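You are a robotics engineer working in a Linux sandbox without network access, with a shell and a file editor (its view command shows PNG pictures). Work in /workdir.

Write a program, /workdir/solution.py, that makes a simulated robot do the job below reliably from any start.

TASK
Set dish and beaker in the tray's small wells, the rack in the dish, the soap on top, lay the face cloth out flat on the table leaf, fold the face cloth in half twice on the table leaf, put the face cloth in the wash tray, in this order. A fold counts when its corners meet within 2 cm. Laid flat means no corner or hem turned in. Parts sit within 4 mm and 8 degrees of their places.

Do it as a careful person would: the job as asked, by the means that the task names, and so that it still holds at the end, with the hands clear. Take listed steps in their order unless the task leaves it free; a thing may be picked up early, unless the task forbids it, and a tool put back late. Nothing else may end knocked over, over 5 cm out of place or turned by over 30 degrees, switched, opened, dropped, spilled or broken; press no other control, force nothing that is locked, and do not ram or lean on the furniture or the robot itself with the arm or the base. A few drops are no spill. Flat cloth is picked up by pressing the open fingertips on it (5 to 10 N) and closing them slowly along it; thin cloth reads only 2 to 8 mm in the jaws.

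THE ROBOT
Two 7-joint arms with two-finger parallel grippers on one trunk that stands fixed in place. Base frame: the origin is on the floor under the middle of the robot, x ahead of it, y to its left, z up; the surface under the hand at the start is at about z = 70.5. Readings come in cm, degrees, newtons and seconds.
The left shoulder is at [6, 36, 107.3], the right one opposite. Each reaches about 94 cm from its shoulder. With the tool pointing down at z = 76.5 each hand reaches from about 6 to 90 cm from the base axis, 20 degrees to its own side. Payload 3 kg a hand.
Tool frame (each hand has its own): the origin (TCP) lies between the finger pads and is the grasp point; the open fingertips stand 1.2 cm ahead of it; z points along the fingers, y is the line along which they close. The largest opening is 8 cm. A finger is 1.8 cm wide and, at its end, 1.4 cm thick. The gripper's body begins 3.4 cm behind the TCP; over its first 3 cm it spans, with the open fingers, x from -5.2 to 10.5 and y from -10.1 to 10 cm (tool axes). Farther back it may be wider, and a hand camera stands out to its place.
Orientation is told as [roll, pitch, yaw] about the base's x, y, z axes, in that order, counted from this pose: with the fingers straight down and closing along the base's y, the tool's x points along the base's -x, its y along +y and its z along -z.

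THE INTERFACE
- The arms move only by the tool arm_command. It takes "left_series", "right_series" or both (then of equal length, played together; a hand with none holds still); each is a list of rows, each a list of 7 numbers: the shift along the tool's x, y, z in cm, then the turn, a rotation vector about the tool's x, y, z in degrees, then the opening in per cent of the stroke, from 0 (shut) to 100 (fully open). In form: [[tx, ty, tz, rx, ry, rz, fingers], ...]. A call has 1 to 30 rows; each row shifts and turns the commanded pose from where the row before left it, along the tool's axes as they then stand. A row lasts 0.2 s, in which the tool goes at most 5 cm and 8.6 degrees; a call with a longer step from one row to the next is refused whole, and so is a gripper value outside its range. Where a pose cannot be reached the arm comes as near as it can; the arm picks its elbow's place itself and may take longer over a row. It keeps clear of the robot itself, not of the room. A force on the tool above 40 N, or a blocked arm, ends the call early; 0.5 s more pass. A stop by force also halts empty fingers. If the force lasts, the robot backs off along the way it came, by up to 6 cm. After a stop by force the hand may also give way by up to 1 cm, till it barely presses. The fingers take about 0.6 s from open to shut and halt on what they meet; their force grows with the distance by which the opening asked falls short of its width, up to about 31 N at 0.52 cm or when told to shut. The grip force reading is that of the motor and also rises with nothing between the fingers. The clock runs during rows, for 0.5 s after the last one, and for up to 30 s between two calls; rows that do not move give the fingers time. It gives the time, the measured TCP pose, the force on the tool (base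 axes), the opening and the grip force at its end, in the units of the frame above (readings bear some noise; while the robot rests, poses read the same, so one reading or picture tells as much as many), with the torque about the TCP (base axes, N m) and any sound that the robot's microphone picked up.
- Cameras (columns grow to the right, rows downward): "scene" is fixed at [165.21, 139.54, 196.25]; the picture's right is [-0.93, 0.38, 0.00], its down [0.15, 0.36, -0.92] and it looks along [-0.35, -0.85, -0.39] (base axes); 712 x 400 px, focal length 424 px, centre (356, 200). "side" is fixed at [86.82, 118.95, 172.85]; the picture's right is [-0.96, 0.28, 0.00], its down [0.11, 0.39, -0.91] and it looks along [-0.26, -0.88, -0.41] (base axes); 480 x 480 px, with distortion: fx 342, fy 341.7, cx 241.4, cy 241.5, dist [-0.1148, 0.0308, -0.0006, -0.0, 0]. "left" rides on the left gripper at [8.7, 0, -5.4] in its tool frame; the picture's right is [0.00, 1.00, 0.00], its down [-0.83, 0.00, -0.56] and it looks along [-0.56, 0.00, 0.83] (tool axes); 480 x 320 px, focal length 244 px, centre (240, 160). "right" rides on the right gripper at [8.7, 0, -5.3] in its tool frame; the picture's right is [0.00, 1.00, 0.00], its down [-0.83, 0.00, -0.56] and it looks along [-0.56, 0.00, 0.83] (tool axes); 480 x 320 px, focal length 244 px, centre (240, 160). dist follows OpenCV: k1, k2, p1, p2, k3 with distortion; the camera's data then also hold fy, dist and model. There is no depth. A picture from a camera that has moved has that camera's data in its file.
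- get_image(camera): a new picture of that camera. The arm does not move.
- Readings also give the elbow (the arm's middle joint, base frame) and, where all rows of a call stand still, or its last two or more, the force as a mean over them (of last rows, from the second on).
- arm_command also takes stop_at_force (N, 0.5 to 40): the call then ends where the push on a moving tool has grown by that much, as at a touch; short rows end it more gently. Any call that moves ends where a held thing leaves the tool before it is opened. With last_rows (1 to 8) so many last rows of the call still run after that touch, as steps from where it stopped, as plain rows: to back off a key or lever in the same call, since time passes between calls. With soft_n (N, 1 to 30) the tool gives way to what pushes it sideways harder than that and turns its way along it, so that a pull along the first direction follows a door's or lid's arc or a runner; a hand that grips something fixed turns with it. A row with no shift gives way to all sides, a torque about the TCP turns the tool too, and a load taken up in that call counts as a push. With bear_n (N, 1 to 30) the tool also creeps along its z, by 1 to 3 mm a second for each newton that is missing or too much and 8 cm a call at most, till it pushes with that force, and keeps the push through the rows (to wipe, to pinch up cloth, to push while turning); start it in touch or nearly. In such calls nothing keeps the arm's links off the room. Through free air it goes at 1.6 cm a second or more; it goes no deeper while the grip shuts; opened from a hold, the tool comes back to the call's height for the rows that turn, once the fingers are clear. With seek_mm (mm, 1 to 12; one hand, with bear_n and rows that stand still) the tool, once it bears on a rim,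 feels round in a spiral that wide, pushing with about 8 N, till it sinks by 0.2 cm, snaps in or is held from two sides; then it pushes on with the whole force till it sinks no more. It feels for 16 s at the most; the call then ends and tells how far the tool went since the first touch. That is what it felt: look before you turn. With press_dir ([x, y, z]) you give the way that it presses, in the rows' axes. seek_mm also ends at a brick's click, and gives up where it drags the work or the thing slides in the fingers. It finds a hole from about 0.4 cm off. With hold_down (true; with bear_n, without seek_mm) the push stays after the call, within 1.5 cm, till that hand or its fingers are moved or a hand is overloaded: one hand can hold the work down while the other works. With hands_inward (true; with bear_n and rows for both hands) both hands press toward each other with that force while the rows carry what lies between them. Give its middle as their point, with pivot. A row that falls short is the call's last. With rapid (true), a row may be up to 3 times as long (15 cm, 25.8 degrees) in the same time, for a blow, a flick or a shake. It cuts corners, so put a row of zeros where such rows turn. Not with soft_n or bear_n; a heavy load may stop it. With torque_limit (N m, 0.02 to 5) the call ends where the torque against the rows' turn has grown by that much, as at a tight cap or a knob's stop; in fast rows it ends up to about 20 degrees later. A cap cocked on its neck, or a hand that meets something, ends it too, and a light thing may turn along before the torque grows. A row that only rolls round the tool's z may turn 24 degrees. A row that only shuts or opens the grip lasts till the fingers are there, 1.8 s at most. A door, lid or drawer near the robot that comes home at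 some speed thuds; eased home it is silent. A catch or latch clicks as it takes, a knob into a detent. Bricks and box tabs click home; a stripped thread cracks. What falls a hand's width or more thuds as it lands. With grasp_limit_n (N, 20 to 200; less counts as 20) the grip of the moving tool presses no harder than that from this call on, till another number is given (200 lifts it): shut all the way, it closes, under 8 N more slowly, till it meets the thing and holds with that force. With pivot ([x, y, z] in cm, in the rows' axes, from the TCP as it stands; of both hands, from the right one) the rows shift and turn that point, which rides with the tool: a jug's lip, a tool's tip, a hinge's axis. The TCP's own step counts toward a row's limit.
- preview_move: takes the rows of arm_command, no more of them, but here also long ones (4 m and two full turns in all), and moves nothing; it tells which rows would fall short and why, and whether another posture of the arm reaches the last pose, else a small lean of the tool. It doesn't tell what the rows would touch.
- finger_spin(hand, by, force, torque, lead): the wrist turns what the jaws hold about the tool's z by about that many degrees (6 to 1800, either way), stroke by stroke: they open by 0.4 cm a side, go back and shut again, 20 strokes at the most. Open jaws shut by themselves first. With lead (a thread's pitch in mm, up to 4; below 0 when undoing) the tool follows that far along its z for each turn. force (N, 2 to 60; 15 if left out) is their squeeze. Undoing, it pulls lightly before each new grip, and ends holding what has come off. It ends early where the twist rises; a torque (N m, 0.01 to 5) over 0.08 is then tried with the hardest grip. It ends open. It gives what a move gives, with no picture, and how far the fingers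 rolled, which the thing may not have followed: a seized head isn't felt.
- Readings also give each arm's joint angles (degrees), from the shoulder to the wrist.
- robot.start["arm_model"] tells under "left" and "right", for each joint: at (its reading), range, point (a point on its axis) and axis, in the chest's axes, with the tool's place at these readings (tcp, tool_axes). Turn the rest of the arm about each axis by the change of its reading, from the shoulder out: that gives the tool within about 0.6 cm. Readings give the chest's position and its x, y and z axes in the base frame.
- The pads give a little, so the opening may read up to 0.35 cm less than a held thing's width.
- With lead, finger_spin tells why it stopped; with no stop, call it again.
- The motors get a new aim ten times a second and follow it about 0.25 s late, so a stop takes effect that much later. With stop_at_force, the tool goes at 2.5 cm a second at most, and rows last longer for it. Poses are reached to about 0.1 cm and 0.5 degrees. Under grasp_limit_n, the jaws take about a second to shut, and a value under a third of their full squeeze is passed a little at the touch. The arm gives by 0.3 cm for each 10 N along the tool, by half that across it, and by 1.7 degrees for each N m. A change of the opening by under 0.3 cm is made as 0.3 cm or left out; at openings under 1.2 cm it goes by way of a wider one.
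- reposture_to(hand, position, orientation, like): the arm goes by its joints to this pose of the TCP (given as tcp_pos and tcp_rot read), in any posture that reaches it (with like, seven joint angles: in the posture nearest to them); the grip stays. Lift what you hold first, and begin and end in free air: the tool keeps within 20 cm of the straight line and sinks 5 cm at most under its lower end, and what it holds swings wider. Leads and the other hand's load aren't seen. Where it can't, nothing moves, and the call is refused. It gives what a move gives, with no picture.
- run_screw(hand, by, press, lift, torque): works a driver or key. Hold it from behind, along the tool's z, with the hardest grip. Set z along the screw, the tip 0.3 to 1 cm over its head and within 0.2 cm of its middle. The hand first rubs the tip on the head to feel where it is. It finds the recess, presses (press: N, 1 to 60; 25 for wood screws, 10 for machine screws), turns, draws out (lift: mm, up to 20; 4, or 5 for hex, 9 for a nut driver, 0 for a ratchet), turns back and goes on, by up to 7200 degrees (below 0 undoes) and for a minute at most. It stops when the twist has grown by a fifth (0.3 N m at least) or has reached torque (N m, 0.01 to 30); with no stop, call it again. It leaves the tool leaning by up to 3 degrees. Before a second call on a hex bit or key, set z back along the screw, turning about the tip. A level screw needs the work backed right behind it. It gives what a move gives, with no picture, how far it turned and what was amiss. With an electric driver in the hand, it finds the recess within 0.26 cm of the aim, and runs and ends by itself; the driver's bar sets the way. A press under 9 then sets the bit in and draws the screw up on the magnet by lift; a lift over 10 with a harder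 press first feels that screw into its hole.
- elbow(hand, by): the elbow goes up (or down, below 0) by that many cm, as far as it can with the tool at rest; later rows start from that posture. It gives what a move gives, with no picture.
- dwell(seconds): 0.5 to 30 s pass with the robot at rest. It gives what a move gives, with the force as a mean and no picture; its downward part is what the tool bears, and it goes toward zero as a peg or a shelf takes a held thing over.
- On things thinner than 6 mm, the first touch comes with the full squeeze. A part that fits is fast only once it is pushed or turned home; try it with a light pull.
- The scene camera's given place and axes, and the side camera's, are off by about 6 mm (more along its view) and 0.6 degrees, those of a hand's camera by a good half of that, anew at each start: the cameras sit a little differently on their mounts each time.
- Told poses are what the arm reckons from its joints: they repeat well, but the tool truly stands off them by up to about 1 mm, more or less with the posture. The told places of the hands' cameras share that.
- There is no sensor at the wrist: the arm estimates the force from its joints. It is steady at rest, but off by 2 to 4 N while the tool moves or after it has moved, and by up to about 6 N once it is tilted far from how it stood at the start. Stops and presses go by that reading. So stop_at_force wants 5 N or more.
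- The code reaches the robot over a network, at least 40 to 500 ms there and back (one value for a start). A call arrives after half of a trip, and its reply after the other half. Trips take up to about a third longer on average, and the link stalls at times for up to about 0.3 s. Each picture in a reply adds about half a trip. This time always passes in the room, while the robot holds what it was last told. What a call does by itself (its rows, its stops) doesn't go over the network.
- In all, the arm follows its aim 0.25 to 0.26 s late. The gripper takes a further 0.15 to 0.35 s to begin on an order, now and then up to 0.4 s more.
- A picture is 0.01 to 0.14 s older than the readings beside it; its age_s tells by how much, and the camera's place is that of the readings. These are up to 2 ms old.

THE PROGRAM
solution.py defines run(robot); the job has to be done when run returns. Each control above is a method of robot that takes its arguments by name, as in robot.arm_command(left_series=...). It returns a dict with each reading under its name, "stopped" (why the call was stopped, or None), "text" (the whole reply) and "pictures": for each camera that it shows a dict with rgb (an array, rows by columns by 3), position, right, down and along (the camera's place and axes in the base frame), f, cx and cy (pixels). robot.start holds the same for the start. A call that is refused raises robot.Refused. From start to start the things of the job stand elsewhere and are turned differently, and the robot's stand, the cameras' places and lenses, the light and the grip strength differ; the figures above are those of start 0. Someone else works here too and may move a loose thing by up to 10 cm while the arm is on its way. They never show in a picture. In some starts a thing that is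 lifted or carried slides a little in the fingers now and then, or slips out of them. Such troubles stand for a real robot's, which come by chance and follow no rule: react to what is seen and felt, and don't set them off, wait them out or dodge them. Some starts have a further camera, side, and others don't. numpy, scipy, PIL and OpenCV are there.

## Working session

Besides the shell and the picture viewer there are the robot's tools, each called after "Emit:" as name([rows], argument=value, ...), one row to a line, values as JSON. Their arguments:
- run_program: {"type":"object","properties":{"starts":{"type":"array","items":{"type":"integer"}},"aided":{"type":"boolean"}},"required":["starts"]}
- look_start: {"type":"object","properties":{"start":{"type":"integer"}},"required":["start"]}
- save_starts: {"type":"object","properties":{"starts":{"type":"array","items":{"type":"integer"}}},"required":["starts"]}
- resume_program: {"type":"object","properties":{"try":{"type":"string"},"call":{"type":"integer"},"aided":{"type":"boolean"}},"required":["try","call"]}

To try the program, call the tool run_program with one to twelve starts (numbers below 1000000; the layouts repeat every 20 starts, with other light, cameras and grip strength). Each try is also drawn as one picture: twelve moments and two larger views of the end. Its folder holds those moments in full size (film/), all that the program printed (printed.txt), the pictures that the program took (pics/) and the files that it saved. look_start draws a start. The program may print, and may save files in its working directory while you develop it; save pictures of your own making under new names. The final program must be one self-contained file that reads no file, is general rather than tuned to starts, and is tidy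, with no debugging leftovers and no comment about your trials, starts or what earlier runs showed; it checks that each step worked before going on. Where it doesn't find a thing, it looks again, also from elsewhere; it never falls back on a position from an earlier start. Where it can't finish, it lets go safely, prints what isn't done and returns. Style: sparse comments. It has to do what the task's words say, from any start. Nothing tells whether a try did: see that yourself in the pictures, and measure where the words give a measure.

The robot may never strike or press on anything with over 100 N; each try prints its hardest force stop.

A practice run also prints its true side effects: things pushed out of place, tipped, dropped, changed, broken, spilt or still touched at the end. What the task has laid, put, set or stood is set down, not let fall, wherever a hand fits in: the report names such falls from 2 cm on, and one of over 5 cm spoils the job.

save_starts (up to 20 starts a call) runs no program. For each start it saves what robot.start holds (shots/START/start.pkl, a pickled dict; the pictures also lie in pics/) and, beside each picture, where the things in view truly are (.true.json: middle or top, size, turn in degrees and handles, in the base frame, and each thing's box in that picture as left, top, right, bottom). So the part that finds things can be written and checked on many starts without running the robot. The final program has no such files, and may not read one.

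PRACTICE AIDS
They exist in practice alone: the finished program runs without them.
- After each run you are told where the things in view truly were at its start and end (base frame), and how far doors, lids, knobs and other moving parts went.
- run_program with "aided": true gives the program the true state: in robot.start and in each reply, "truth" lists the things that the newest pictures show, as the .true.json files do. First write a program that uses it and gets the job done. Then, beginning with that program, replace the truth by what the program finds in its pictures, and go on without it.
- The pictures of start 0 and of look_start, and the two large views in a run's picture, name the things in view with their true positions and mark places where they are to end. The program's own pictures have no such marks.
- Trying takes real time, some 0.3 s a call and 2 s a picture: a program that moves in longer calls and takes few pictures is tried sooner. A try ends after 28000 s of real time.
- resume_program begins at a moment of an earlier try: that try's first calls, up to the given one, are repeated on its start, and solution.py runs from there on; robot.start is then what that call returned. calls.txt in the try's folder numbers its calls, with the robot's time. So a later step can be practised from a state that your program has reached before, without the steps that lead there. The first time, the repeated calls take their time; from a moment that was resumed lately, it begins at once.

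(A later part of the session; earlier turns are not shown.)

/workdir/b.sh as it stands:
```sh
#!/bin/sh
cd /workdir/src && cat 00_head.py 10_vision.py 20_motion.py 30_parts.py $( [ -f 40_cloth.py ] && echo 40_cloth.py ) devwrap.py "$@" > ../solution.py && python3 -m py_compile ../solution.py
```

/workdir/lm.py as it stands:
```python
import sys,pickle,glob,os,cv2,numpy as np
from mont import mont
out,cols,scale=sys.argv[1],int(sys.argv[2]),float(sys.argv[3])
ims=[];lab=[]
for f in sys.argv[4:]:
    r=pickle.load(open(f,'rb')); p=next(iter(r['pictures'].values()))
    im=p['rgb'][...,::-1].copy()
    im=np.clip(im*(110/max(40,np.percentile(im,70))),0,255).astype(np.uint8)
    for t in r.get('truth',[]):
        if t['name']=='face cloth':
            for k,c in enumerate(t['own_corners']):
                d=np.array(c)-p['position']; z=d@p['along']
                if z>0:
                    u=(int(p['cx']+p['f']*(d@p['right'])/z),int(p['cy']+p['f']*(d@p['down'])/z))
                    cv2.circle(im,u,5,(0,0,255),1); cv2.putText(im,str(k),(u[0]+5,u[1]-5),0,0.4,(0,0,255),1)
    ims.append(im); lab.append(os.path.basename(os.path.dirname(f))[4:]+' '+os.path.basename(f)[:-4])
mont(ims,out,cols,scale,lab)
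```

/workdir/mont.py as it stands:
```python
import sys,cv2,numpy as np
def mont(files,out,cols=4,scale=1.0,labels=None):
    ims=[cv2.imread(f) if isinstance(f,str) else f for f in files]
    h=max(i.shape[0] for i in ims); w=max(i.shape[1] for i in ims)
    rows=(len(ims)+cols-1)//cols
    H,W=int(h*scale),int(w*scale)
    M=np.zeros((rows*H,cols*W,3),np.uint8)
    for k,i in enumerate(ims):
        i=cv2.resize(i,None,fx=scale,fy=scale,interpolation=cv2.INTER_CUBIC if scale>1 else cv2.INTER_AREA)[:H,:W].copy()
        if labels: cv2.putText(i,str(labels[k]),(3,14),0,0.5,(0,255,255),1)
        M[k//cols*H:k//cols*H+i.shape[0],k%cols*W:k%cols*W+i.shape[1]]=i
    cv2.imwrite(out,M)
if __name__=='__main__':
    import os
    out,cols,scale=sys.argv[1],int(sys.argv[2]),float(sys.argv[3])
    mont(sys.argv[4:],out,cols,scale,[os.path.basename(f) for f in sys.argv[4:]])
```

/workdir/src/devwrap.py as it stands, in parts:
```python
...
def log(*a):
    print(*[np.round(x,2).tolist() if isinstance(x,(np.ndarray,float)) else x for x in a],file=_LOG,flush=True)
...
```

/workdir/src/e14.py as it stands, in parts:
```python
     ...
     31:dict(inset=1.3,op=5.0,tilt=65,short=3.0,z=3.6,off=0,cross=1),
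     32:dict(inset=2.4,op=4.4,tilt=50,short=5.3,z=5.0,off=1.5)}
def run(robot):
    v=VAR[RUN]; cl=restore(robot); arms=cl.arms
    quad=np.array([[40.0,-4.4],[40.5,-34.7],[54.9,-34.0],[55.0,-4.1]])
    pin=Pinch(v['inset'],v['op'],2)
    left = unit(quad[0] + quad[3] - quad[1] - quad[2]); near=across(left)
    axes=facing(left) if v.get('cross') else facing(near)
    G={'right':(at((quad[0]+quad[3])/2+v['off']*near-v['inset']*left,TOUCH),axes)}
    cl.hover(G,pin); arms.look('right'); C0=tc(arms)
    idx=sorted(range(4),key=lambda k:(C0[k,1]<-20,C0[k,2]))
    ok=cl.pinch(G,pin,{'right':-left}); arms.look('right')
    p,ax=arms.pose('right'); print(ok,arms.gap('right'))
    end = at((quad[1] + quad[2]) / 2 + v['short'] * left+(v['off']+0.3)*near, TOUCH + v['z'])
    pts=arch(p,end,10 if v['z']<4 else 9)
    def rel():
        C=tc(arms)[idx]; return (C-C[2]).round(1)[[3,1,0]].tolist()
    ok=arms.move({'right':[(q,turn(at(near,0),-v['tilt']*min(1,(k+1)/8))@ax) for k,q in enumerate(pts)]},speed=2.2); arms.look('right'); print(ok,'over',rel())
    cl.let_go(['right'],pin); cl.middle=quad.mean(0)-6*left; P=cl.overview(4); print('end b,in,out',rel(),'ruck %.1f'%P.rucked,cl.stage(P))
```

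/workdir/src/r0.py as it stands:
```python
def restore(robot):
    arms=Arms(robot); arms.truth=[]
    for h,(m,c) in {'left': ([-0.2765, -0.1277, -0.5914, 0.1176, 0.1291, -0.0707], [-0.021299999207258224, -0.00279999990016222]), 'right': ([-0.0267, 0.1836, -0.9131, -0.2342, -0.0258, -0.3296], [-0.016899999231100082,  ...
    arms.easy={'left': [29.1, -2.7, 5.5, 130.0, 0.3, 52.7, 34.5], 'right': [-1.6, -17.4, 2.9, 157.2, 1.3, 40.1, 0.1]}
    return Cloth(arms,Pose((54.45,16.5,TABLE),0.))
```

Emit:
resume_program(try="027_start24", call=159, aided=true)

```text
start 24: the program ran to its end; ended at 294 s after 14 calls; force stops 0; side effects: none; picture: runs/031_start24/film.png
truly, at the start (base frame, cm): soap dish middle [69.0, -5.7, 71.7], turned -103.0 degrees; soap rack middle [66.1, -28.9, 71.3], turned 17.0 degrees; bar of soap middle [60.0, -15.1, 71.6], turned -104.0 degrees; beaker middle [56.9, 0.9, 74.5], turned -102.0 degrees; face cloth middle [45.9, -8.1, 72.9], its own corners [[41.3, 4.0, 70.8], [39.1, -6.8, 70.8], [49.2, -21.7, 70.8], [44.8, 1.6, 75.7]], 27% lying open; table leaf top [55.5, -29.5, 70.5], turned -90.0 degrees; wash tray top [50.5, 16.5, 71.1], turned -90.0 degrees; wash tray middle [54.5, 16.5, 71.5], turned -90.0 degrees
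truly, at the end (base frame, cm): soap dish middle [65.0, 20.5, 72.3], turned -90.0 degrees; soap rack middle [65.0, 20.5, 73.1], turned 90.0 degrees; bar of soap middle [65.0, 20.6, 75.0], turned -90.0 degrees; beaker middle [64.9, 10.8, 75.1], turned -108.0 degrees; face cloth middle [47.7, -27.9, 71.7], its own corners [[41.1, -36.5, 70.8], [40.8, -35.7, 72.2], [39.7, -33.2, 70.8], [40.7, -34.1, 71.1]], 28% lying open; table leaf top [55.5, -29.5, 70.5], turned -90.0 degrees; wash tray top [50.5, 16.5, 71.1], turned -90.0 degrees; wash tray middle [54.5, 16.5, 71.5], turned -90.0 degrees; cotton wipe middle [84.0, -33.3, 70.7], its own corners [[79.9, -38.3, 70.6], [86.4, -39.0, 70.8], [88.0, -28.3, 70.6], [81.5, -27.6, 70.7]], 100% lying open; cotton wipe middle [87.6, -45.3, 72.6], its own corners [[88.0, -49.6, 72.4], [91.3, -43.8, 72.4], [91.4, -43.5, 72.6], [88.2, -49.3, 72.7]], 57% lying open; cotton wipe middle [86.9, -54.8, 73.1], its own corners [[86.9, -59.1, 72.9], [90.7, -53.7, 72.9], [90.9, -53.5, 73.2], [87.1, -58.9, 73.2]], 57% lying open; cotton wipe middle [82.0, -62.5, 73.1], its own corners [[81.8, -66.7, 72.9], [85.9, -61.5, 72.9], [86.0, -61.3, 73.4], [82.0, -66.5, 73.2]], 58% lying open; cotton wipe middle [86.6, -54.6, 72.6], its own corners [[86.6, -50.4, 72.6], [82.7, -55.7, 72.4], [82.6, -56.0, 72.7], [86.5, -50.6, 72.9]], 58% lying open; cotton wipe middle [81.7, -62.3, 72.6], its own corners [[81.8, -58.1, 72.5], [77.7, -63.2, 72.5], [77.6, -63.5, 72.8], [81.7, -58.3, 72.8]], 58% lying open
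True 0.88
True over [[1.0, -0.9, 1.0], [3.6, 6.3, 4.3], [6.6, 8.3, 3.1]]
end b,in,out [[1.0, -0.9, 0.3], [1.4, -3.3, 0.0], [1.1, -2.5, 1.4]] ruck 0.0 None
```

Emit:
resume_program(try="027_start24", call=159, aided=true)

```text
start 24: the program ran to its end; ended at 293 s after 14 calls; force stops 0; side effects: none; picture: runs/032_start24/film.png
truly, at the start (base frame, cm): soap dish middle [69.0, -5.7, 71.7], turned -103.0 degrees; soap rack middle [66.1, -28.9, 71.3], turned 17.0 degrees; bar of soap middle [60.0, -15.1, 71.6], turned -104.0 degrees; beaker middle [56.9, 0.9, 74.5], turned -102.0 degrees; face cloth middle [45.9, -8.1, 72.9], its own corners [[41.3, 4.0, 70.8], [39.1, -6.8, 70.8], [49.2, -21.7, 70.8], [44.8, 1.6, 75.7]], 27% lying open; table leaf top [55.5, -29.5, 70.5], turned -90.0 degrees; wash tray top [50.5, 16.5, 71.1], turned -90.0 degrees; wash tray middle [54.5, 16.5, 71.5], turned -90.0 degrees
truly, at the end (base frame, cm): soap dish middle [65.0, 20.5, 72.3], turned -90.0 degrees; soap rack middle [65.0, 20.5, 73.1], turned 90.0 degrees; bar of soap middle [65.0, 20.6, 75.0], turned -90.0 degrees; beaker middle [64.9, 10.8, 75.1], turned -108.0 degrees; face cloth middle [47.3, -26.6, 71.7], its own corners [[39.9, -34.0, 72.0], [39.5, -32.6, 73.0], [39.7, -33.5, 70.8], [40.8, -34.5, 71.4]], 27% lying open; table leaf top [55.5, -29.5, 70.5], turned -90.0 degrees; wash tray top [50.5, 16.5, 71.1], turned -90.0 degrees; wash tray middle [54.5, 16.5, 71.5], turned -90.0 degrees; cotton wipe middle [84.0, -33.3, 70.7], its own corners [[79.9, -38.3, 70.6], [86.4, -39.0, 70.8], [88.0, -28.3, 70.6], [81.5, -27.6, 70.7]], 100% lying open; cotton wipe middle [87.6, -45.3, 72.6], its own corners [[88.0, -49.6, 72.4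], [91.3, -43.8, 72.4], [91.4, -43.5, 72.6], [88.2, -49.3, 72.7]], 57% lying open; cotton wipe middle [86.9, -54.8, 73.1], its own corners [[86.9, -59.1, 72.9], [90.7, -53.7, 72.9], [90.9, -53.5, 73.2], [87.1, -58.9, 73.2]], 57% lying open; cotton wipe middle [82.0, -62.5, 73.1], its own corners [[81.8, -66.7, 72.9], [85.9, -61.5, 72.9], [86.0, -61.3, 73.4], [82.0, -66.5, 73.2]], 58% lying open; cotton wipe middle [86.6, -54.6, 72.6], its own corners [[86.6, -50.4, 72.6], [82.7, -55.7, 72.4], [82.6, -56.0, 72.7], [86.5, -50.6, 72.9]], 58% lying open; cotton wipe middle [81.7, -62.3, 72.6], its own corners [[81.8, -58.1, 72.5], [77.7, -63.2, 72.5], [77.6, -63.5, 72.8], [81.7, -58.3, 72.8]], 58% lying open; cotton wipe middle [86.9, -54.9, 72.0], its own corners [[86.9, -59.1, 71.8], [90.8, -53.8, 71.8], [90.9, -53.6, 72.1], [87.0, -58.9, 72.1]], 57% lying open
True 0.88
True over [[1.0, -0.9, 1.1], [0.4, 6.2, 6.7], [0.4, 7.5, 5.9]]
end b,in,out [[1.1, -1.0, 0.6], [0.2, -0.5, 1.2], [-0.2, 0.9, 2.2]] ruck 0.2 2
```

```bash
cd /workdir && python3 lm.py v/a.png 4 0.8 runs/031_start24/L00[1-4]*.pkl runs/032_start24/L00[1-4]*.pkl; grep -h "passed its limit" runs/027_start24/*.txt | head -2 | cut -c1-400; ls runs/027_start24 | grep -v pkl
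```

```text
  t185 pinch-grip 6 {'bear_n': 7} ('l', [41.12, 0.63, 71.75], [0.0, 0.0, -74.3], [2.0, -0.6, -0.1], 2.96) stopped in row 2 (left hand): the force on the tool passed its limit at 40 N (the readings
  t186 pinch-grip 3 {'bear_n': 7} ('l', [41.12, 0.61, 71.76], [0.0, 0.0, -74.3], [3.2, -0.3, 0.0], 1.98) stopped in row 1 (left hand): the force on the tool passed its limit at 40 N (the readings
calls.txt
film
film.png
log.txt
pics
printed.txt
solution.py
```

View /workdir/v/a.png

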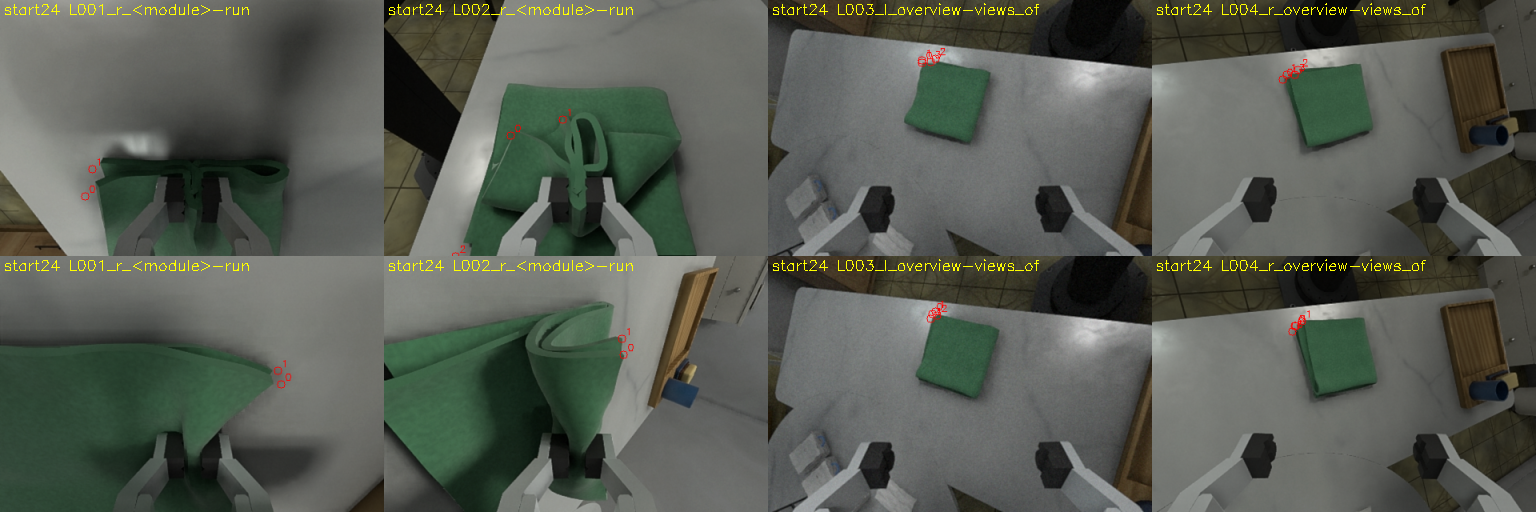

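```bash
cd /workdir && python3 - <<'EOF'
s=open('src/e14.py').read()
s=s.replace("     32:dict(","     33:dict(inset=1.3,op=5.0,tilt=65,short=5.5,z=3.6,off=0,cross=1,xo=0.6),\n     34:dict(inset=1.3,op=4.0,tilt=78,short=5.5,z=4.0,off=0,cross=1,xo=0.6),\n     35:dict(inset=1.8,op=5.0,tilt=50,short=5.5,z=3.0,off=0,cross=1,xo=0.6),\n     32:dict(")
s=s.replace("(v['off']+0.3)*near","(v['off']+0.3+v.get('xo',0))*near")
open('src/e14.py','w').write(s)
EOF
./b.sh r0.py clog.py e14.py
```

```text
(no output)
```

Emit:
resume_program(try="027_start24", call=159, aided=true)

```text
start 24: the program ran to its end; ended at 294 s after 14 calls; force stops 0; side effects: none; picture: runs/033_start24/film.png
truly, at the start (base frame, cm): soap dish middle [69.0, -5.7, 71.7], turned -103.0 degrees; soap rack middle [66.1, -28.9, 71.3], turned 17.0 degrees; bar of soap middle [60.0, -15.1, 71.6], turned -104.0 degrees; beaker middle [56.9, 0.9, 74.5], turned -102.0 degrees; face cloth middle [45.9, -8.1, 72.9], its own corners [[41.3, 4.0, 70.8], [39.1, -6.8, 70.8], [49.2, -21.7, 70.8], [44.8, 1.6, 75.7]], 27% lying open; table leaf top [55.5, -29.5, 70.5], turned -90.0 degrees; wash tray top [50.5, 16.5, 71.1], turned -90.0 degrees; wash tray middle [54.5, 16.5, 71.5], turned -90.0 degrees
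truly, at the end (base frame, cm): soap dish middle [65.0, 20.5, 72.3], turned -90.0 degrees; soap rack middle [65.0, 20.5, 73.1], turned 90.0 degrees; bar of soap middle [65.0, 20.6, 75.0], turned -90.0 degrees; beaker middle [64.9, 10.8, 75.1], turned -108.0 degrees; face cloth middle [47.3, -25.9, 72.0], its own corners [[40.9, -34.2, 72.0], [43.7, -23.7, 74.9], [39.7, -33.2, 70.8], [40.7, -34.1, 71.5]], 26% lying open; table leaf top [55.5, -29.5, 70.5], turned -90.0 degrees; wash tray top [50.5, 16.5, 71.1], turned -90.0 degrees; wash tray middle [54.5, 16.5, 71.5], turned -90.0 degrees; cotton wipe middle [84.0, -33.3, 70.7], its own corners [[79.9, -38.3, 70.6], [86.4, -39.0, 70.8], [88.0, -28.3, 70.6], [81.5, -27.6, 70.7]], 100% lying open; cotton wipe middle [87.6, -45.3, 72.6], its own corners [[88.0, -49.6, 72.4], [91.3, -43.8, 72.4], [91.4, -43.5, 72.6], [88.2, -49.3, 72.7]], 57% lying open; cotton wipe middle [86.9, -54.8, 73.1], its own corners [[86.9, -59.1, 72.9], [90.7, -53.7, 72.9], [90.9, -53.5, 73.2], [87.1, -58.9, 73.2]], 57% lying open; cotton wipe middle [82.0, -62.5, 73.1], its own corners [[81.8, -66.7, 72.9], [85.9, -61.5, 72.9], [86.0, -61.3, 73.4], [82.0, -66.5, 73.2]], 58% lying open; cotton wipe middle [86.6, -54.6, 72.6], its own corners [[86.6, -50.4, 72.6], [82.7, -55.7, 72.4], [82.6, -56.0, 72.7], [86.5, -50.6, 72.9]], 58% lying open; cotton wipe middle [81.7, -62.3, 72.6], its own corners [[81.8, -58.1, 72.5], [77.7, -63.2, 72.5], [77.6, -63.5, 72.8], [81.7, -58.3, 72.8]], 58% lying open; cotton wipe middle [86.9, -54.9, 72.0], its own corners [[86.9, -59.1, 71.8], [90.8, -53.8, 71.8], [90.9, -53.6, 72.1], [87.0, -58.9, 72.1]], 57% lying open
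True 0.83
True over [[1.0, -0.9, 1.1], [2.3, 7.8, 4.7], [6.0, 10.4, 3.8]]
end b,in,out [[1.0, -0.9, 0.7], [1.2, -1.0, 1.2], [4.0, 9.5, 4.1]] ruck 22.4 None
```

Emit:
resume_program(try="027_start24", call=159, aided=true)

```text
start 24: the program ran to its end; ended at 295 s after 14 calls; force stops 0; side effects: none; picture: runs/034_start24/film.png
truly, at the start (base frame, cm): soap dish middle [69.0, -5.7, 71.7], turned -103.0 degrees; soap rack middle [66.1, -28.9, 71.3], turned 17.0 degrees; bar of soap middle [60.0, -15.1, 71.6], turned -104.0 degrees; beaker middle [56.9, 0.9, 74.5], turned -102.0 degrees; face cloth middle [45.9, -8.1, 72.9], its own corners [[41.3, 4.0, 70.8], [39.1, -6.8, 70.8], [49.2, -21.7, 70.8], [44.8, 1.6, 75.7]], 27% lying open; table leaf top [55.5, -29.5, 70.5], turned -90.0 degrees; wash tray top [50.5, 16.5, 71.1], turned -90.0 degrees; wash tray middle [54.5, 16.5, 71.5], turned -90.0 degrees
truly, at the end (base frame, cm): soap dish middle [65.0, 20.5, 72.3], turned -90.0 degrees; soap rack middle [65.0, 20.5, 73.1], turned 90.0 degrees; bar of soap middle [65.0, 20.6, 75.0], turned -90.0 degrees; beaker middle [64.9, 10.8, 75.1], turned -108.0 degrees; face cloth middle [47.1, -25.7, 72.0], its own corners [[39.9, -33.4, 72.8], [44.9, -21.3, 74.9], [39.8, -33.4, 70.8], [40.9, -34.3, 71.7]], 26% lying open; table leaf top [55.5, -29.5, 70.5], turned -90.0 degrees; wash tray top [50.5, 16.5, 71.1], turned -90.0 degrees; wash tray middle [54.5, 16.5, 71.5], turned -90.0 degrees; cotton wipe middle [84.0, -33.3, 70.7], its own corners [[79.9, -38.3, 70.6], [86.4, -39.0, 70.8], [88.0, -28.3, 70.6], [81.5, -27.6, 70.7]], 100% lying open; cotton wipe middle [87.6, -45.3, 72.6], its own corners [[88.0, -49.6,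 72.4], [91.3, -43.8, 72.4], [91.4, -43.5, 72.6], [88.2, -49.3, 72.7]], 57% lying open; cotton wipe middle [86.9, -54.8, 73.1], its own corners [[86.9, -59.1, 72.9], [90.7, -53.7, 72.9], [90.9, -53.5, 73.2], [87.1, -58.9, 73.2]], 57% lying open; cotton wipe middle [82.0, -62.5, 73.1], its own corners [[81.8, -66.7, 72.9], [85.9, -61.5, 72.9], [86.0, -61.3, 73.4], [82.0, -66.5, 73.2]], 58% lying open; cotton wipe middle [86.6, -54.6, 72.6], its own corners [[86.6, -50.4, 72.6], [82.7, -55.7, 72.4], [82.6, -56.0, 72.7], [86.5, -50.6, 72.9]], 58% lying open; cotton wipe middle [81.7, -62.3, 72.6], its own corners [[81.8, -58.1, 72.5], [77.7, -63.2, 72.5], [77.6, -63.5, 72.8], [81.7, -58.3, 72.8]], 58% lying open
True 0.81
True over [[1.0, -0.9, 1.2], [1.0, 8.2, 5.7], [5.2, 12.4, 4.0]]
end b,in,out [[1.1, -0.9, 0.9], [0.1, 0.0, 2.0], [5.1, 12.1, 4.1]] ruck 33.1 None
```

Emit:
resume_program(try="027_start24", call=159, aided=true)

```text
start 24: the program ran to its end; ended at 294 s after 14 calls; force stops 0; side effects: none; picture: runs/035_start24/film.png
truly, at the start (base frame, cm): soap dish middle [69.0, -5.7, 71.7], turned -103.0 degrees; soap rack middle [66.1, -28.9, 71.3], turned 17.0 degrees; bar of soap middle [60.0, -15.1, 71.6], turned -104.0 degrees; beaker middle [56.9, 0.9, 74.5], turned -102.0 degrees; face cloth middle [45.9, -8.1, 72.9], its own corners [[41.3, 4.0, 70.8], [39.1, -6.8, 70.8], [49.2, -21.7, 70.8], [44.8, 1.6, 75.7]], 27% lying open; table leaf top [55.5, -29.5, 70.5], turned -90.0 degrees; wash tray top [50.5, 16.5, 71.1], turned -90.0 degrees; wash tray middle [54.5, 16.5, 71.5], turned -90.0 degrees
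truly, at the end (base frame, cm): soap dish middle [65.0, 20.5, 72.3], turned -90.0 degrees; soap rack middle [65.0, 20.5, 73.1], turned 90.0 degrees; bar of soap middle [65.0, 20.6, 75.0], turned -90.0 degrees; beaker middle [64.9, 10.8, 75.1], turned -108.0 degrees; face cloth middle [47.4, -25.9, 72.1], its own corners [[43.5, -23.7, 75.0], [47.3, -22.7, 73.8], [39.8, -33.2, 70.8], [40.9, -34.1, 72.0]], 25% lying open; table leaf top [55.5, -29.5, 70.5], turned -90.0 degrees; wash tray top [50.5, 16.5, 71.1], turned -90.0 degrees; wash tray middle [54.5, 16.5, 71.5], turned -90.0 degrees; cotton wipe middle [84.0, -33.3, 70.7], its own corners [[79.9, -38.3, 70.6], [86.4, -39.0, 70.8], [88.0, -28.3, 70.6], [81.5, -27.6, 70.7]], 100% lying open; cotton wipe middle [87.6, -45.3, 72.6], its own corners [[88.0, -49.6, 72.4], [91.3, -43.8, 72.4], [91.4, -43.5, 72.6], [88.2, -49.3, 72.7]], 57% lying open; cotton wipe middle [86.9, -54.8, 73.1], its own corners [[86.9, -59.1, 72.9], [90.7, -53.7, 72.9], [90.9, -53.5, 73.2], [87.1, -58.9, 73.2]], 57% lying open; cotton wipe middle [82.0, -62.5, 73.1], its own corners [[81.8, -66.7, 72.9], [85.9, -61.5, 72.9], [86.0, -61.3, 73.4], [82.0, -66.5, 73.2]], 58% lying open; cotton wipe middle [86.6, -54.6, 72.6], its own corners [[86.6, -50.4, 72.6], [82.7, -55.7, 72.4], [82.6, -56.0, 72.7], [86.5, -50.6, 72.9]], 58% lying open; cotton wipe middle [81.7, -62.3, 72.6], its own corners [[81.8, -58.1, 72.5], [77.7, -63.2, 72.5], [77.6, -63.5, 72.8], [81.7, -58.3, 72.8]], 58% lying open; cotton wipe middle [86.9, -54.9, 72.0], its own corners [[86.9, -59.1, 71.8], [90.8, -53.8, 71.8], [90.9, -53.6, 72.1], [87.0, -58.9, 72.1]], 57% lying open
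True 0.87
True over [[1.1, -0.9, 1.2], [4.5, 9.8, 3.6], [7.7, 10.3, 2.5]]
end b,in,out [[1.1, -0.9, 1.2], [3.7, 9.5, 4.2], [7.5, 10.5, 3.0]] ruck 51.9 None
```

```bash
cd /workdir
cat > f1.py <<'EOF'
import sys,glob,re,ast,numpy as np
for d in sorted(sum([glob.glob('runs/'+a+'*') for a in sys.argv[1:]],[])):
    L=open(d+'/log.txt').readlines()
    for i,l in enumerate(L):
        if l.startswith('## fold_once True'):
            j=max(k for k in range(i) if L[k].startswith('## overview')); c0=np.array(ast.literal_eval(L[j].split('TRUE')[1].strip())[0])
            quad=np.array(ast.literal_eval(re.search(r'area \d+ (\[\[.*?\]\])',L[j]).group(1)))
            m=c0.mean(0); idx=sorted(range(4),key=lambda k:(np.degrees(np.arctan2(*(c0[k]-m)[1::-1]))-90)%360); c0=c0[idx,:2]
            g=[k for k in range(j,i) if 'pinch-grip' in L[k]][-1]; H=np.array([ast.literal_eval(x) for x in re.findall(r"\('[lr]', (\[.*?\])",L[g])])[:,:2]
            E=np.array(ast.literal_eval([L[k] for k in range(j,i) if L[k].startswith('## carry')][0][14:]))[:,:2]
            k=min(k for k in range(i,len(L)) if L[k].startswith('## overview')); c1=np.array(ast.literal_eval(L[k].split('TRUE')[1].strip())[0])[idx,:2]
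            r=lambda a:np.round(a,1).tolist()
            print(d[5:].replace('start',''),'quaderr',r((quad-c0).ravel()),'grip-corner',r((H-c0[:1:-1]).ravel()),'end-near',r((E-c0[:2]).ravel()),'nearmoved',r((c1-c0)[:2].ravel()),'res',r((c1[:1:-1]-c1[:2]).ravel()))
EOF
python3 f1.py 027
```

```text
027_20 quaderr [-0.4, 0.1, 0.0, -0.2, -0.4, 0.4, -0.4, 0.0] grip-corner [-3.1, -1.7, -3.0, 1.5] end-near [3.9, -2.3, 4.4, 1.5] nearmoved [0.0, 0.0, -0.1, 0.0] res [-0.4, -0.3, -0.1, -0.3]
027_21 quaderr [0.5, -0.2, 0.7, 0.3, 0.3, 0.0, 0.1, 0.1] grip-corner [-3.3, -1.5, -3.1, 1.9] end-near [4.8, -1.4, 4.9, 1.0] nearmoved [-0.1, 0.1, 0.0, -0.2] res [0.2, -0.1, 0.5, -0.6]
027_21 quaderr [0.5, 0.1, 0.7, 0.5, 0.1, -0.1, 0.3, 0.2] grip-corner [-3.3, -1.6, -3.2, 1.9] end-near [4.9, -1.3, 5.0, 1.3] nearmoved [0.4, 0.3, -0.1, 0.0] res [-0.5, -0.4, 0.9, -0.7]
027_22 quaderr [0.4, 0.0, 0.8, 0.5, 0.3, 0.1, 0.2, 0.2] grip-corner [-3.3, -1.8, -3.0, 1.7] end-near [4.8, -1.2, 5.0, 1.2] nearmoved [-0.1, 0.1, 0.0, 0.0] res [0.2, 0.3, 1.0, -0.5]
027_23 quaderr [-0.2, -0.1, 0.0, 0.1, -0.5, -0.1, -0.7, -0.2] grip-corner [-2.9, -1.8, -3.1, 1.6] end-near [4.1, -2.6, 4.3, 2.3] nearmoved [0.0, 0.0, 0.1, 0.0] res [0.2, -0.4, 0.3, 0.1]
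027_24 quaderr [0.5, -0.2, 0.5, 0.3, 0.3, 0.1, 0.3, 0.1] grip-corner [-3.0, -1.8, -3.2, 1.7] end-near [4.8, -1.7, 4.9, 0.6] nearmoved [0.2, 0.2, -0.3, 0.0] res [0.1, -0.5, 1.0, -1.0]
027_25 quaderr [-0.3, 0.0, -0.1, 0.0, -0.5, 0.1, -0.4, -0.1] grip-corner [-3.2, -1.6, -3.1, 1.9] end-near [4.0, -2.3, 4.1, 2.0] nearmoved [0.0, 0.0, -0.1, 0.1] res [-0.4, -0.4, -0.3, -0.3]
027_28 quaderr [-0.1, 0.1, -0.2, 0.2, -0.6, 0.3, -0.5, -0.1] grip-corner [-3.2, -1.6, -3.1, 1.8] end-near [4.1, -2.5, 4.2, 1.8] nearmoved [0.3, 0.1, -0.3, 0.1] res [-0.2, -0.8, 0.4, -0.4]
027_30 quaderr [-0.2, 0.1, -0.2, 0.0, -0.6, 0.3, -0.8, 0.2] grip-corner [-2.9, -1.6, -3.1, 1.5] end-near [4.2, -2.3, 4.1, 1.8] nearmoved [0.0, 0.0, 0.0, 0.0] res [0.0, -0.5, 0.2, -0.2]
027_33 quaderr [-0.4, 0.0, -0.4, 0.1, -0.7, 0.2, -0.7, -0.1] grip-corner [-3.2, -1.7, -3.4, 1.7] end-near [3.8, -2.4, 4.0, 1.8] nearmoved [0.1, 0.1, -0.2, 0.1] res [-0.3, -0.6, -0.1, -0.2]
027_39 quaderr [-0.4, 0.1, 0.0, -0.2, -0.6, 0.1, -0.4, 0.1] grip-corner [-3.2, -1.6, -2.9, 2.1] end-near [3.8, -2.5, 4.3, 1.8] nearmoved [0.1, 0.1, -0.1, 0.0] res [-0.8, -0.8, 0.1, -0.6]
```

```bash
cd /workdir && python3 - <<'EOF'
s=open('src/e14.py').read()
s=s.replace("     32:dict(","     36:dict(inset=2.2,op=3.8,tilt=35,short=4.4,z=3.6,off=0,xo=0.2),\n     37:dict(inset=2.0,op=3.4,tilt=45,short=4.2,z=4.4,off=1.5),\n     38:dict(inset=2.2,op=3.8,tilt=45,short=4.4,z=4.4,off=3.8,xo=-0.3),\n     32:dict(")
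open('src/e14.py','w').write(s)
EOF
./b.sh r0.py clog.py e14.py
```

```text
(no output)
```

Emit:
resume_program(try="027_start24", call=159, aided=true)

```text
start 24: the program ran to its end; ended at 294 s after 14 calls; force stops 0; side effects: none; picture: runs/036_start24/film.png
truly, at the start (base frame, cm): soap dish middle [69.0, -5.7, 71.7], turned -103.0 degrees; soap rack middle [66.1, -28.9, 71.3], turned 17.0 degrees; bar of soap middle [60.0, -15.1, 71.6], turned -104.0 degrees; beaker middle [56.9, 0.9, 74.5], turned -102.0 degrees; face cloth middle [45.9, -8.1, 72.9], its own corners [[41.3, 4.0, 70.8], [39.1, -6.8, 70.8], [49.2, -21.7, 70.8], [44.8, 1.6, 75.7]], 27% lying open; table leaf top [55.5, -29.5, 70.5], turned -90.0 degrees; wash tray top [50.5, 16.5, 71.1], turned -90.0 degrees; wash tray middle [54.5, 16.5, 71.5], turned -90.0 degrees
truly, at the end (base frame, cm): soap dish middle [65.0, 20.5, 72.3], turned -90.0 degrees; soap rack middle [65.0, 20.5, 73.1], turned 90.0 degrees; bar of soap middle [65.0, 20.6, 75.0], turned -90.0 degrees; beaker middle [64.9, 10.8, 75.1], turned -108.0 degrees; face cloth middle [47.3, -26.7, 71.7], its own corners [[40.1, -34.3, 71.8], [39.7, -32.9, 73.0], [39.7, -33.4, 70.8], [40.8, -34.3, 71.4]], 26% lying open; table leaf top [55.5, -29.5, 70.5], turned -90.0 degrees; wash tray top [50.5, 16.5, 71.1], turned -90.0 degrees; wash tray middle [54.5, 16.5, 71.5], turned -90.0 degrees; cotton wipe middle [84.0, -33.3, 70.7], its own corners [[79.9, -38.3, 70.6], [86.4, -39.0, 70.8], [88.0, -28.3, 70.6], [81.5, -27.6, 70.7]], 100% lying open; cotton wipe middle [87.6, -45.3, 72.6], its own corners [[88.0, -49.6, 72.4], [91.3, -43.8, 72.4], [91.4, -43.5, 72.6], [88.2, -49.3, 72.7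]], 57% lying open; cotton wipe middle [86.9, -54.8, 73.1], its own corners [[86.9, -59.1, 72.9], [90.7, -53.7, 72.9], [90.9, -53.5, 73.2], [87.1, -58.9, 73.2]], 57% lying open; cotton wipe middle [82.0, -62.5, 73.1], its own corners [[81.8, -66.7, 72.9], [85.9, -61.5, 72.9], [86.0, -61.3, 73.4], [82.0, -66.5, 73.2]], 58% lying open; cotton wipe middle [86.6, -54.6, 72.6], its own corners [[86.6, -50.4, 72.6], [82.7, -55.7, 72.4], [82.6, -56.0, 72.7], [86.5, -50.6, 72.9]], 58% lying open; cotton wipe middle [81.7, -62.3, 72.6], its own corners [[81.8, -58.1, 72.5], [77.7, -63.2, 72.5], [77.6, -63.5, 72.8], [81.7, -58.3, 72.8]], 58% lying open
True 0.87
True over [[1.0, -0.9, 1.0], [0.4, 5.6, 5.4], [0.5, 7.1, 4.1]]
end b,in,out [[1.1, -0.9, 0.6], [0.4, -0.9, 1.0], [0.0, 0.5, 2.2]] ruck 0.0 2
```

Emit:
resume_program(try="027_start24", call=159, aided=true)

```text
start 24: the program ran to its end; ended at 296 s after 16 calls; force stops 0; side effects: none; picture: runs/037_start24/film.png
truly, at the start (base frame, cm): soap dish middle [69.0, -5.7, 71.7], turned -103.0 degrees; soap rack middle [66.1, -28.9, 71.3], turned 17.0 degrees; bar of soap middle [60.0, -15.1, 71.6], turned -104.0 degrees; beaker middle [56.9, 0.9, 74.5], turned -102.0 degrees; face cloth middle [45.9, -8.1, 72.9], its own corners [[41.3, 4.0, 70.8], [39.1, -6.8, 70.8], [49.2, -21.7, 70.8], [44.8, 1.6, 75.7]], 27% lying open; table leaf top [55.5, -29.5, 70.5], turned -90.0 degrees; wash tray top [50.5, 16.5, 71.1], turned -90.0 degrees; wash tray middle [54.5, 16.5, 71.5], turned -90.0 degrees
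truly, at the end (base frame, cm): soap dish middle [65.0, 20.5, 72.3], turned -90.0 degrees; soap rack middle [65.0, 20.5, 73.1], turned 90.0 degrees; bar of soap middle [65.0, 20.6, 75.0], turned -90.0 degrees; beaker middle [64.9, 10.8, 75.1], turned -108.0 degrees; face cloth middle [47.5, -19.2, 71.2], its own corners [[40.6, -5.0, 72.2], [40.4, -4.7, 70.8], [39.8, -33.3, 70.8], [40.8, -34.1, 71.9]], 50% lying open; table leaf top [55.5, -29.5, 70.5], turned -90.0 degrees; wash tray top [50.5, 16.5, 71.1], turned -90.0 degrees; wash tray middle [54.5, 16.5, 71.5], turned -90.0 degrees; cotton wipe middle [84.0, -33.3, 70.7], its own corners [[79.9, -38.3, 70.6], [86.4, -39.0, 70.8], [88.0, -28.3, 70.6], [81.5, -27.6, 70.7]], 100% lying open; cotton wipe middle [87.6, -45.3, 72.6], its own corners [[88.0, -49.6, 72.4], [91.3, -43.8, 72.4], [91.4, -43.5, 72.6], [88.2, -49.3, 72.7]], 57% lying open; cotton wipe middle [86.9, -54.8, 73.1], its own corners [[86.9, -59.1, 72.9], [90.7, -53.7, 72.9], [90.9, -53.5, 73.2], [87.1, -58.9, 73.2]], 57% lying open; cotton wipe middle [82.0, -62.5, 73.1], its own corners [[81.8, -66.7, 72.9], [85.9, -61.5, 72.9], [86.0, -61.3, 73.4], [82.0, -66.5, 73.2]], 58% lying open; cotton wipe middle [86.6, -54.6, 72.6], its own corners [[86.6, -50.4, 72.6], [82.7, -55.7, 72.4], [82.6, -56.0, 72.7], [86.5, -50.6, 72.9]], 58% lying open; cotton wipe middle [81.7, -62.3, 72.6], its own corners [[81.8, -58.1, 72.5], [77.7, -63.2, 72.5], [77.6, -63.5, 72.8], [81.7, -58.3, 72.8]], 58% lying open
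False 2.61
True over [[1.0, -0.8, 1.1], [0.8, 28.3, 1.4], [0.6, 28.6, 0.0]]
end b,in,out [[1.0, -0.8, 1.1], [0.8, 28.3, 1.4], [0.6, 28.6, 0.0]] ruck 0.0 None
```

Emit:
resume_program(try="027_start24", call=159, aided=true)

```text
start 24: the program ran to its end; ended at 293 s after 14 calls; force stops 0; side effects: none; picture: runs/038_start24/film.png
truly, at the start (base frame, cm): soap dish middle [69.0, -5.7, 71.7], turned -103.0 degrees; soap rack middle [66.1, -28.9, 71.3], turned 17.0 degrees; bar of soap middle [60.0, -15.1, 71.6], turned -104.0 degrees; beaker middle [56.9, 0.9, 74.5], turned -102.0 degrees; face cloth middle [45.9, -8.1, 72.9], its own corners [[41.3, 4.0, 70.8], [39.1, -6.8, 70.8], [49.2, -21.7, 70.8], [44.8, 1.6, 75.7]], 27% lying open; table leaf top [55.5, -29.5, 70.5], turned -90.0 degrees; wash tray top [50.5, 16.5, 71.1], turned -90.0 degrees; wash tray middle [54.5, 16.5, 71.5], turned -90.0 degrees
truly, at the end (base frame, cm): soap dish middle [65.0, 20.5, 72.3], turned -90.0 degrees; soap rack middle [65.0, 20.5, 73.1], turned 90.0 degrees; bar of soap middle [65.0, 20.6, 75.0], turned -90.0 degrees; beaker middle [64.9, 10.8, 75.1], turned -108.0 degrees; face cloth middle [47.3, -26.8, 71.7], its own corners [[40.2, -34.3, 72.0], [39.7, -33.1, 72.8], [39.7, -33.4, 70.8], [40.7, -34.4, 71.4]], 26% lying open; table leaf top [55.5, -29.5, 70.5], turned -90.0 degrees; wash tray top [50.5, 16.5, 71.1], turned -90.0 degrees; wash tray middle [54.5, 16.5, 71.5], turned -90.0 degrees; cotton wipe middle [84.0, -33.3, 70.7], its own corners [[79.9, -38.3, 70.6], [86.4, -39.0, 70.8], [88.0, -28.3, 70.6], [81.5, -27.6, 70.7]], 100% lying open; cotton wipe middle [87.6, -45.3, 72.6], its own corners [[88.0, -49.6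, 72.4], [91.3, -43.8, 72.4], [91.4, -43.5, 72.6], [88.2, -49.3, 72.7]], 57% lying open; cotton wipe middle [86.9, -54.8, 73.1], its own corners [[86.9, -59.1, 72.9], [90.7, -53.7, 72.9], [90.9, -53.5, 73.2], [87.1, -58.9, 73.2]], 57% lying open; cotton wipe middle [82.0, -62.5, 73.1], its own corners [[81.8, -66.7, 72.9], [85.9, -61.5, 72.9], [86.0, -61.3, 73.4], [82.0, -66.5, 73.2]], 58% lying open; cotton wipe middle [86.6, -54.6, 72.6], its own corners [[86.6, -50.4, 72.6], [82.7, -55.7, 72.4], [82.6, -56.0, 72.7], [86.5, -50.6, 72.9]], 58% lying open; cotton wipe middle [81.7, -62.3, 72.6], its own corners [[81.8, -58.1, 72.5], [77.7, -63.2, 72.5], [77.6, -63.5, 72.8], [81.7, -58.3, 72.8]], 58% lying open
True 0.85
True over [[1.0, -1.0, 1.1], [0.8, 5.0, 5.7], [0.9, 6.6, 4.7]]
end b,in,out [[1.0, -1.0, 0.6], [0.5, -0.9, 1.2], [0.0, 0.3, 2.0]] ruck 0.2 2
```

```bash
cd /workdir && grep -h "## overview" runs/037_start24/log.txt runs/031_start24/log.txt | cut -c1-260; grep -h pinch-grip runs/03[678]_start24/log.txt | cut -c1-150; grep -h "## overview" runs/027*/log.txt | awk '$5>800' | grep "stage None" | cut -c1-270
```

```text
## overview n4 area 429 [[40.4, -5.5], [40.5, -34.0], [55.0, -33.8], [54.9, -4.0]] [28.5, 14.5, 29.8, 14.6] misfit 0.7 ruck 0.0 stage None TRUE ([[40.6, -5.0, 72.2], [40.4, -4.7, 70.8], [39.8, -33.3, 70.8], [40.8, -34.1, 71.9]], 0.5)
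## overview n4 area 243 [[40.4, -20.0], [40.5, -36.3], [55.6, -36.0], [55.4, -20.3]] [16.3, 15.1, 15.7, 15.0] misfit 0.8 ruck 0.0 stage None TRUE ([[41.1, -36.5, 70.8], [40.8, -35.7, 72.2], [39.7, -33.2, 70.8], [40.7, -34.1, 71.1]], 0.28)
  t278 pinch-grip 4 {'bear_n': 7} ('r', [47.5, -6.39, 72.46], [0.0, -0.1, 0.6], [-1.3, -1.7, 3.2], 3.78) 
  t279 pinch-grip 6 {'bear_n': 7} ('r', [47.58, -7.72, 72.38], [-0.1, -0.3, 0.7], [-0.7, 0.9, 6.5], 1.7) 
  t282 pinch-grip 3 {'bear_n': 7} ('r', [47.57, -7.77, 72.36], [-0.1, 0.2, 0.5], [-1.5, -0.4, 6.5], 0.87) 
  t277 pinch-grip 4 {'bear_n': 7} ('r', [46.05, -6.31, 72.54], [-0.4, -0.3, 0.6], [-1.3, -1.2, 2.4], 3.38) 
  t279 pinch-grip 6 {'bear_n': 7} ('r', [46.09, -7.4, 72.44], [-0.1, -0.3, 0.6], [-0.3, 0.7, 7.3], 1.72) 
  t282 pinch-grip 3 {'bear_n': 7} ('r', [46.08, -7.46, 72.42], [-0.3, 0.0, 0.3], [-1.1, -0.1, 6.7], 0.42) 
  t278 pinch-grip 4 {'bear_n': 7} ('r', [43.72, -6.41, 72.47], [-0.3, 0.1, 0.3], [-1.7, -1.3, 2.8], 3.78) 
  t279 pinch-grip 6 {'bear_n': 7} ('r', [43.8, -7.76, 72.4], [-0.3, -0.2, 0.6], [-0.6, 0.7, 6.4], 1.77) 
  t281 pinch-grip 3 {'bear_n': 7} ('r', [43.79, -7.87, 72.39], [-0.4, -0.1, 0.2], [1.9, 0.8, 7.0], 0.85) 
## overview n36 area 826 [[46.2, 11.4], [48.1, -18.6], [74.8, -16.2], [76.3, 11.2]] [30.1, 26.8, 27.4, 30.2] misfit 1.8 ruck 0.8 stage None TRUE ([[46.7, 11.2, 70.8], [48.3, -18.4, 71.2], [76.4, -17.2, 72.9], [76.4, 11.0, 70.8]], 0.94)
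## overview n112 area 854 [[46.7, 12.5], [46.4, -17.5], [74.7, -17.8], [76.1, 10.8]] [29.9, 28.3, 28.6, 29.4] misfit 1.0 ruck 0.0 stage None TRUE ([[75.6, -18.0, 71.4], [76.6, 10.7, 70.8], [47.0, 12.4, 70.8], [46.4, -17.5, 70.8]], 0.97)
## overview n34 area 853 [[36.4, 17.2], [36.4, -12.8], [64.8, -12.7], [65.7, 15.8]] [30.0, 28.3, 28.5, 29.3] misfit 0.9 ruck 0.0 stage None TRUE ([[36.7, 17.1, 70.8], [36.4, -12.7, 71.0], [65.4, -12.9, 72.3], [66.1, 15.9, 70.8]], 0.97)
## overview n37 area 857 [[45.7, 11.0], [45.5, -17.3], [74.9, -18.0], [74.6, 11.9]] [28.3, 29.4, 29.9, 28.9] misfit 0.6 ruck 0.0 stage None TRUE ([[74.3, 11.8, 70.9], [45.0, 11.5, 70.8], [44.9, -17.3, 71.0], [74.5, -18.0, 70.8]], 0.98)
## overview n45 area 850 [[45.2, 0.8], [46.0, -27.3], [74.6, -27.8], [74.6, 2.1]] [28.1, 28.6, 29.9, 29.4] misfit 1.0 ruck 0.0 stage None TRUE ([[74.2, 2.1, 70.9], [44.7, 1.0, 70.8], [45.2, -27.7, 71.8], [74.4, -27.7, 70.9]], 0.97)
## overview n32 area 821 [[30.0, 5.8], [30.8, -19.4], [59.1, -23.9], [59.8, 6.7]] [25.3, 28.7, 30.6, 29.8] misfit 1.2 ruck 0.0 stage None TRUE ([[59.4, 6.4, 70.8], [29.6, 5.7, 70.8], [30.1, -18.6, 70.8], [58.6, -23.5, 70.8]], 0.93)
## overview n37 area 861 [[30.4, -4.2], [29.9, -32.5], [59.4, -33.7], [59.3, -3.6]] [28.3, 29.5, 30.1, 28.9] misfit 0.6 ruck 0.0 stage None TRUE ([[59.2, -3.6, 70.8], [29.9, -3.6, 71.0], [29.8, -32.2, 71.3], [59.3, -33.5, 70.9]], 0.98)
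```

```bash
cd /workdir && for st in 0 1 2 3; do echo stage $st; grep -h "## overview" runs/027*/log.txt runs/0{29,32,36,38}*/log.txt | grep "stage $st" | sed -E 's/.*area ([0-9]+) \[\[.*\]\] (\[[^]]*\]) misfit ([0-9.]+) ruck ([0-9.]+).*/\1\2m\3r\4/; s/ //g' | tr '\n' ' '; echo; done
```

```text
stage 0
860[30.0,28.7,28.7,29.4]m0.6r0.0 859[28.6,29.0,30.1,28.9]m0.6r0.0 865[28.6,28.7,30.2,29.6]m0.6r0.0 857[28.4,28.7,30.1,29.3]m0.7r0.0 857[29.8,29.4,28.5,28.8]m0.9r0.0 859[28.6,29.0,29.9,29.2]m0.6r0.0 857[29.8,28.7,28.8,29.3]m0.7r0.0 857[29.7,28.7,28.4,29.6]m0.7r0.0 854[29.8,28.9,28.5,29.0]m0.7r0.1 858[29.8,28.9,28.5,29.3]m0.6r0.0 865[30.0,28.5,28.8,29.6]m1.0r0.0 
stage 1
449[30.0,14.6,30.2,14.8]m0.4r0.0 454[30.0,14.7,30.0,15.1]m0.5r0.0 450[30.1,14.3,30.0,15.3]m0.5r0.0 447[30.1,14.4,30.0,15.1]m0.6r0.0 440[29.7,14.4,29.9,14.7]m0.4r0.0 448[30.2,14.5,29.9,15.0]m0.6r0.0 447[29.9,14.6,30.0,14.8]m0.4r0.0 444[30.0,14.4,30.0,14.8]m0.5r0.0 442[29.8,14.5,29.9,14.8]m0.4r0.0 444[30.0,14.4,29.8,14.9]m0.4r0.0 451[30.3,14.4,30.1,15.1]m0.7r0.0 
stage 2
228[15.5,14.8,14.7,15.0]m0.5r0.8 230[15.7,14.7,14.8,15.1]m0.6r0.8 229[16.0,14.8,14.5,14.9]m0.7r2.8 229[15.9,14.8,14.4,15.2]m0.9r1.6 233[15.7,15.3,14.6,15.5]m1.3r0.9 220[14.9,15.3,14.9,14.3]m1.0r2.1 226[15.5,14.7,14.6,14.9]m0.5r0.2 231[15.9,14.9,14.7,15.0]m0.8r0.0 232[15.9,14.7,15.0,15.1]m0.8r1.7 227[15.4,15.3,14.7,14.6]m0.6r1.6 229[15.7,14.7,14.5,15.2]m0.5r0.0 231[15.8,15.0,14.9,14.8]m0.9r0.7 231[15.6,15.1,14.8,15.0]m0.9r0.2 229[15.9,14.9,14.6,14.9]m0.7r0.0 230[15.7,14.9,14.8,15.0]m0.8r0.2 
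stage 3
220[14.5,15.3,14.3,14.8]m0.6r0.6 220[15.0,15.2,13.9,14.7]m0.6r0.1 223[15.2,15.6,13.8,14.7]m1.0r1.4 222[15.2,15.3,13.7,15.1]m0.9r0.2 218[14.6,15.3,13.9,14.9]m0.4r0.0 224[15.3,15.3,13.8,15.1]m0.8r0.2 226[15.1,15.3,14.1,15.3]m0.8r0.0 218[14.9,14.9,14.2,14.5]m0.3r0.0 
```

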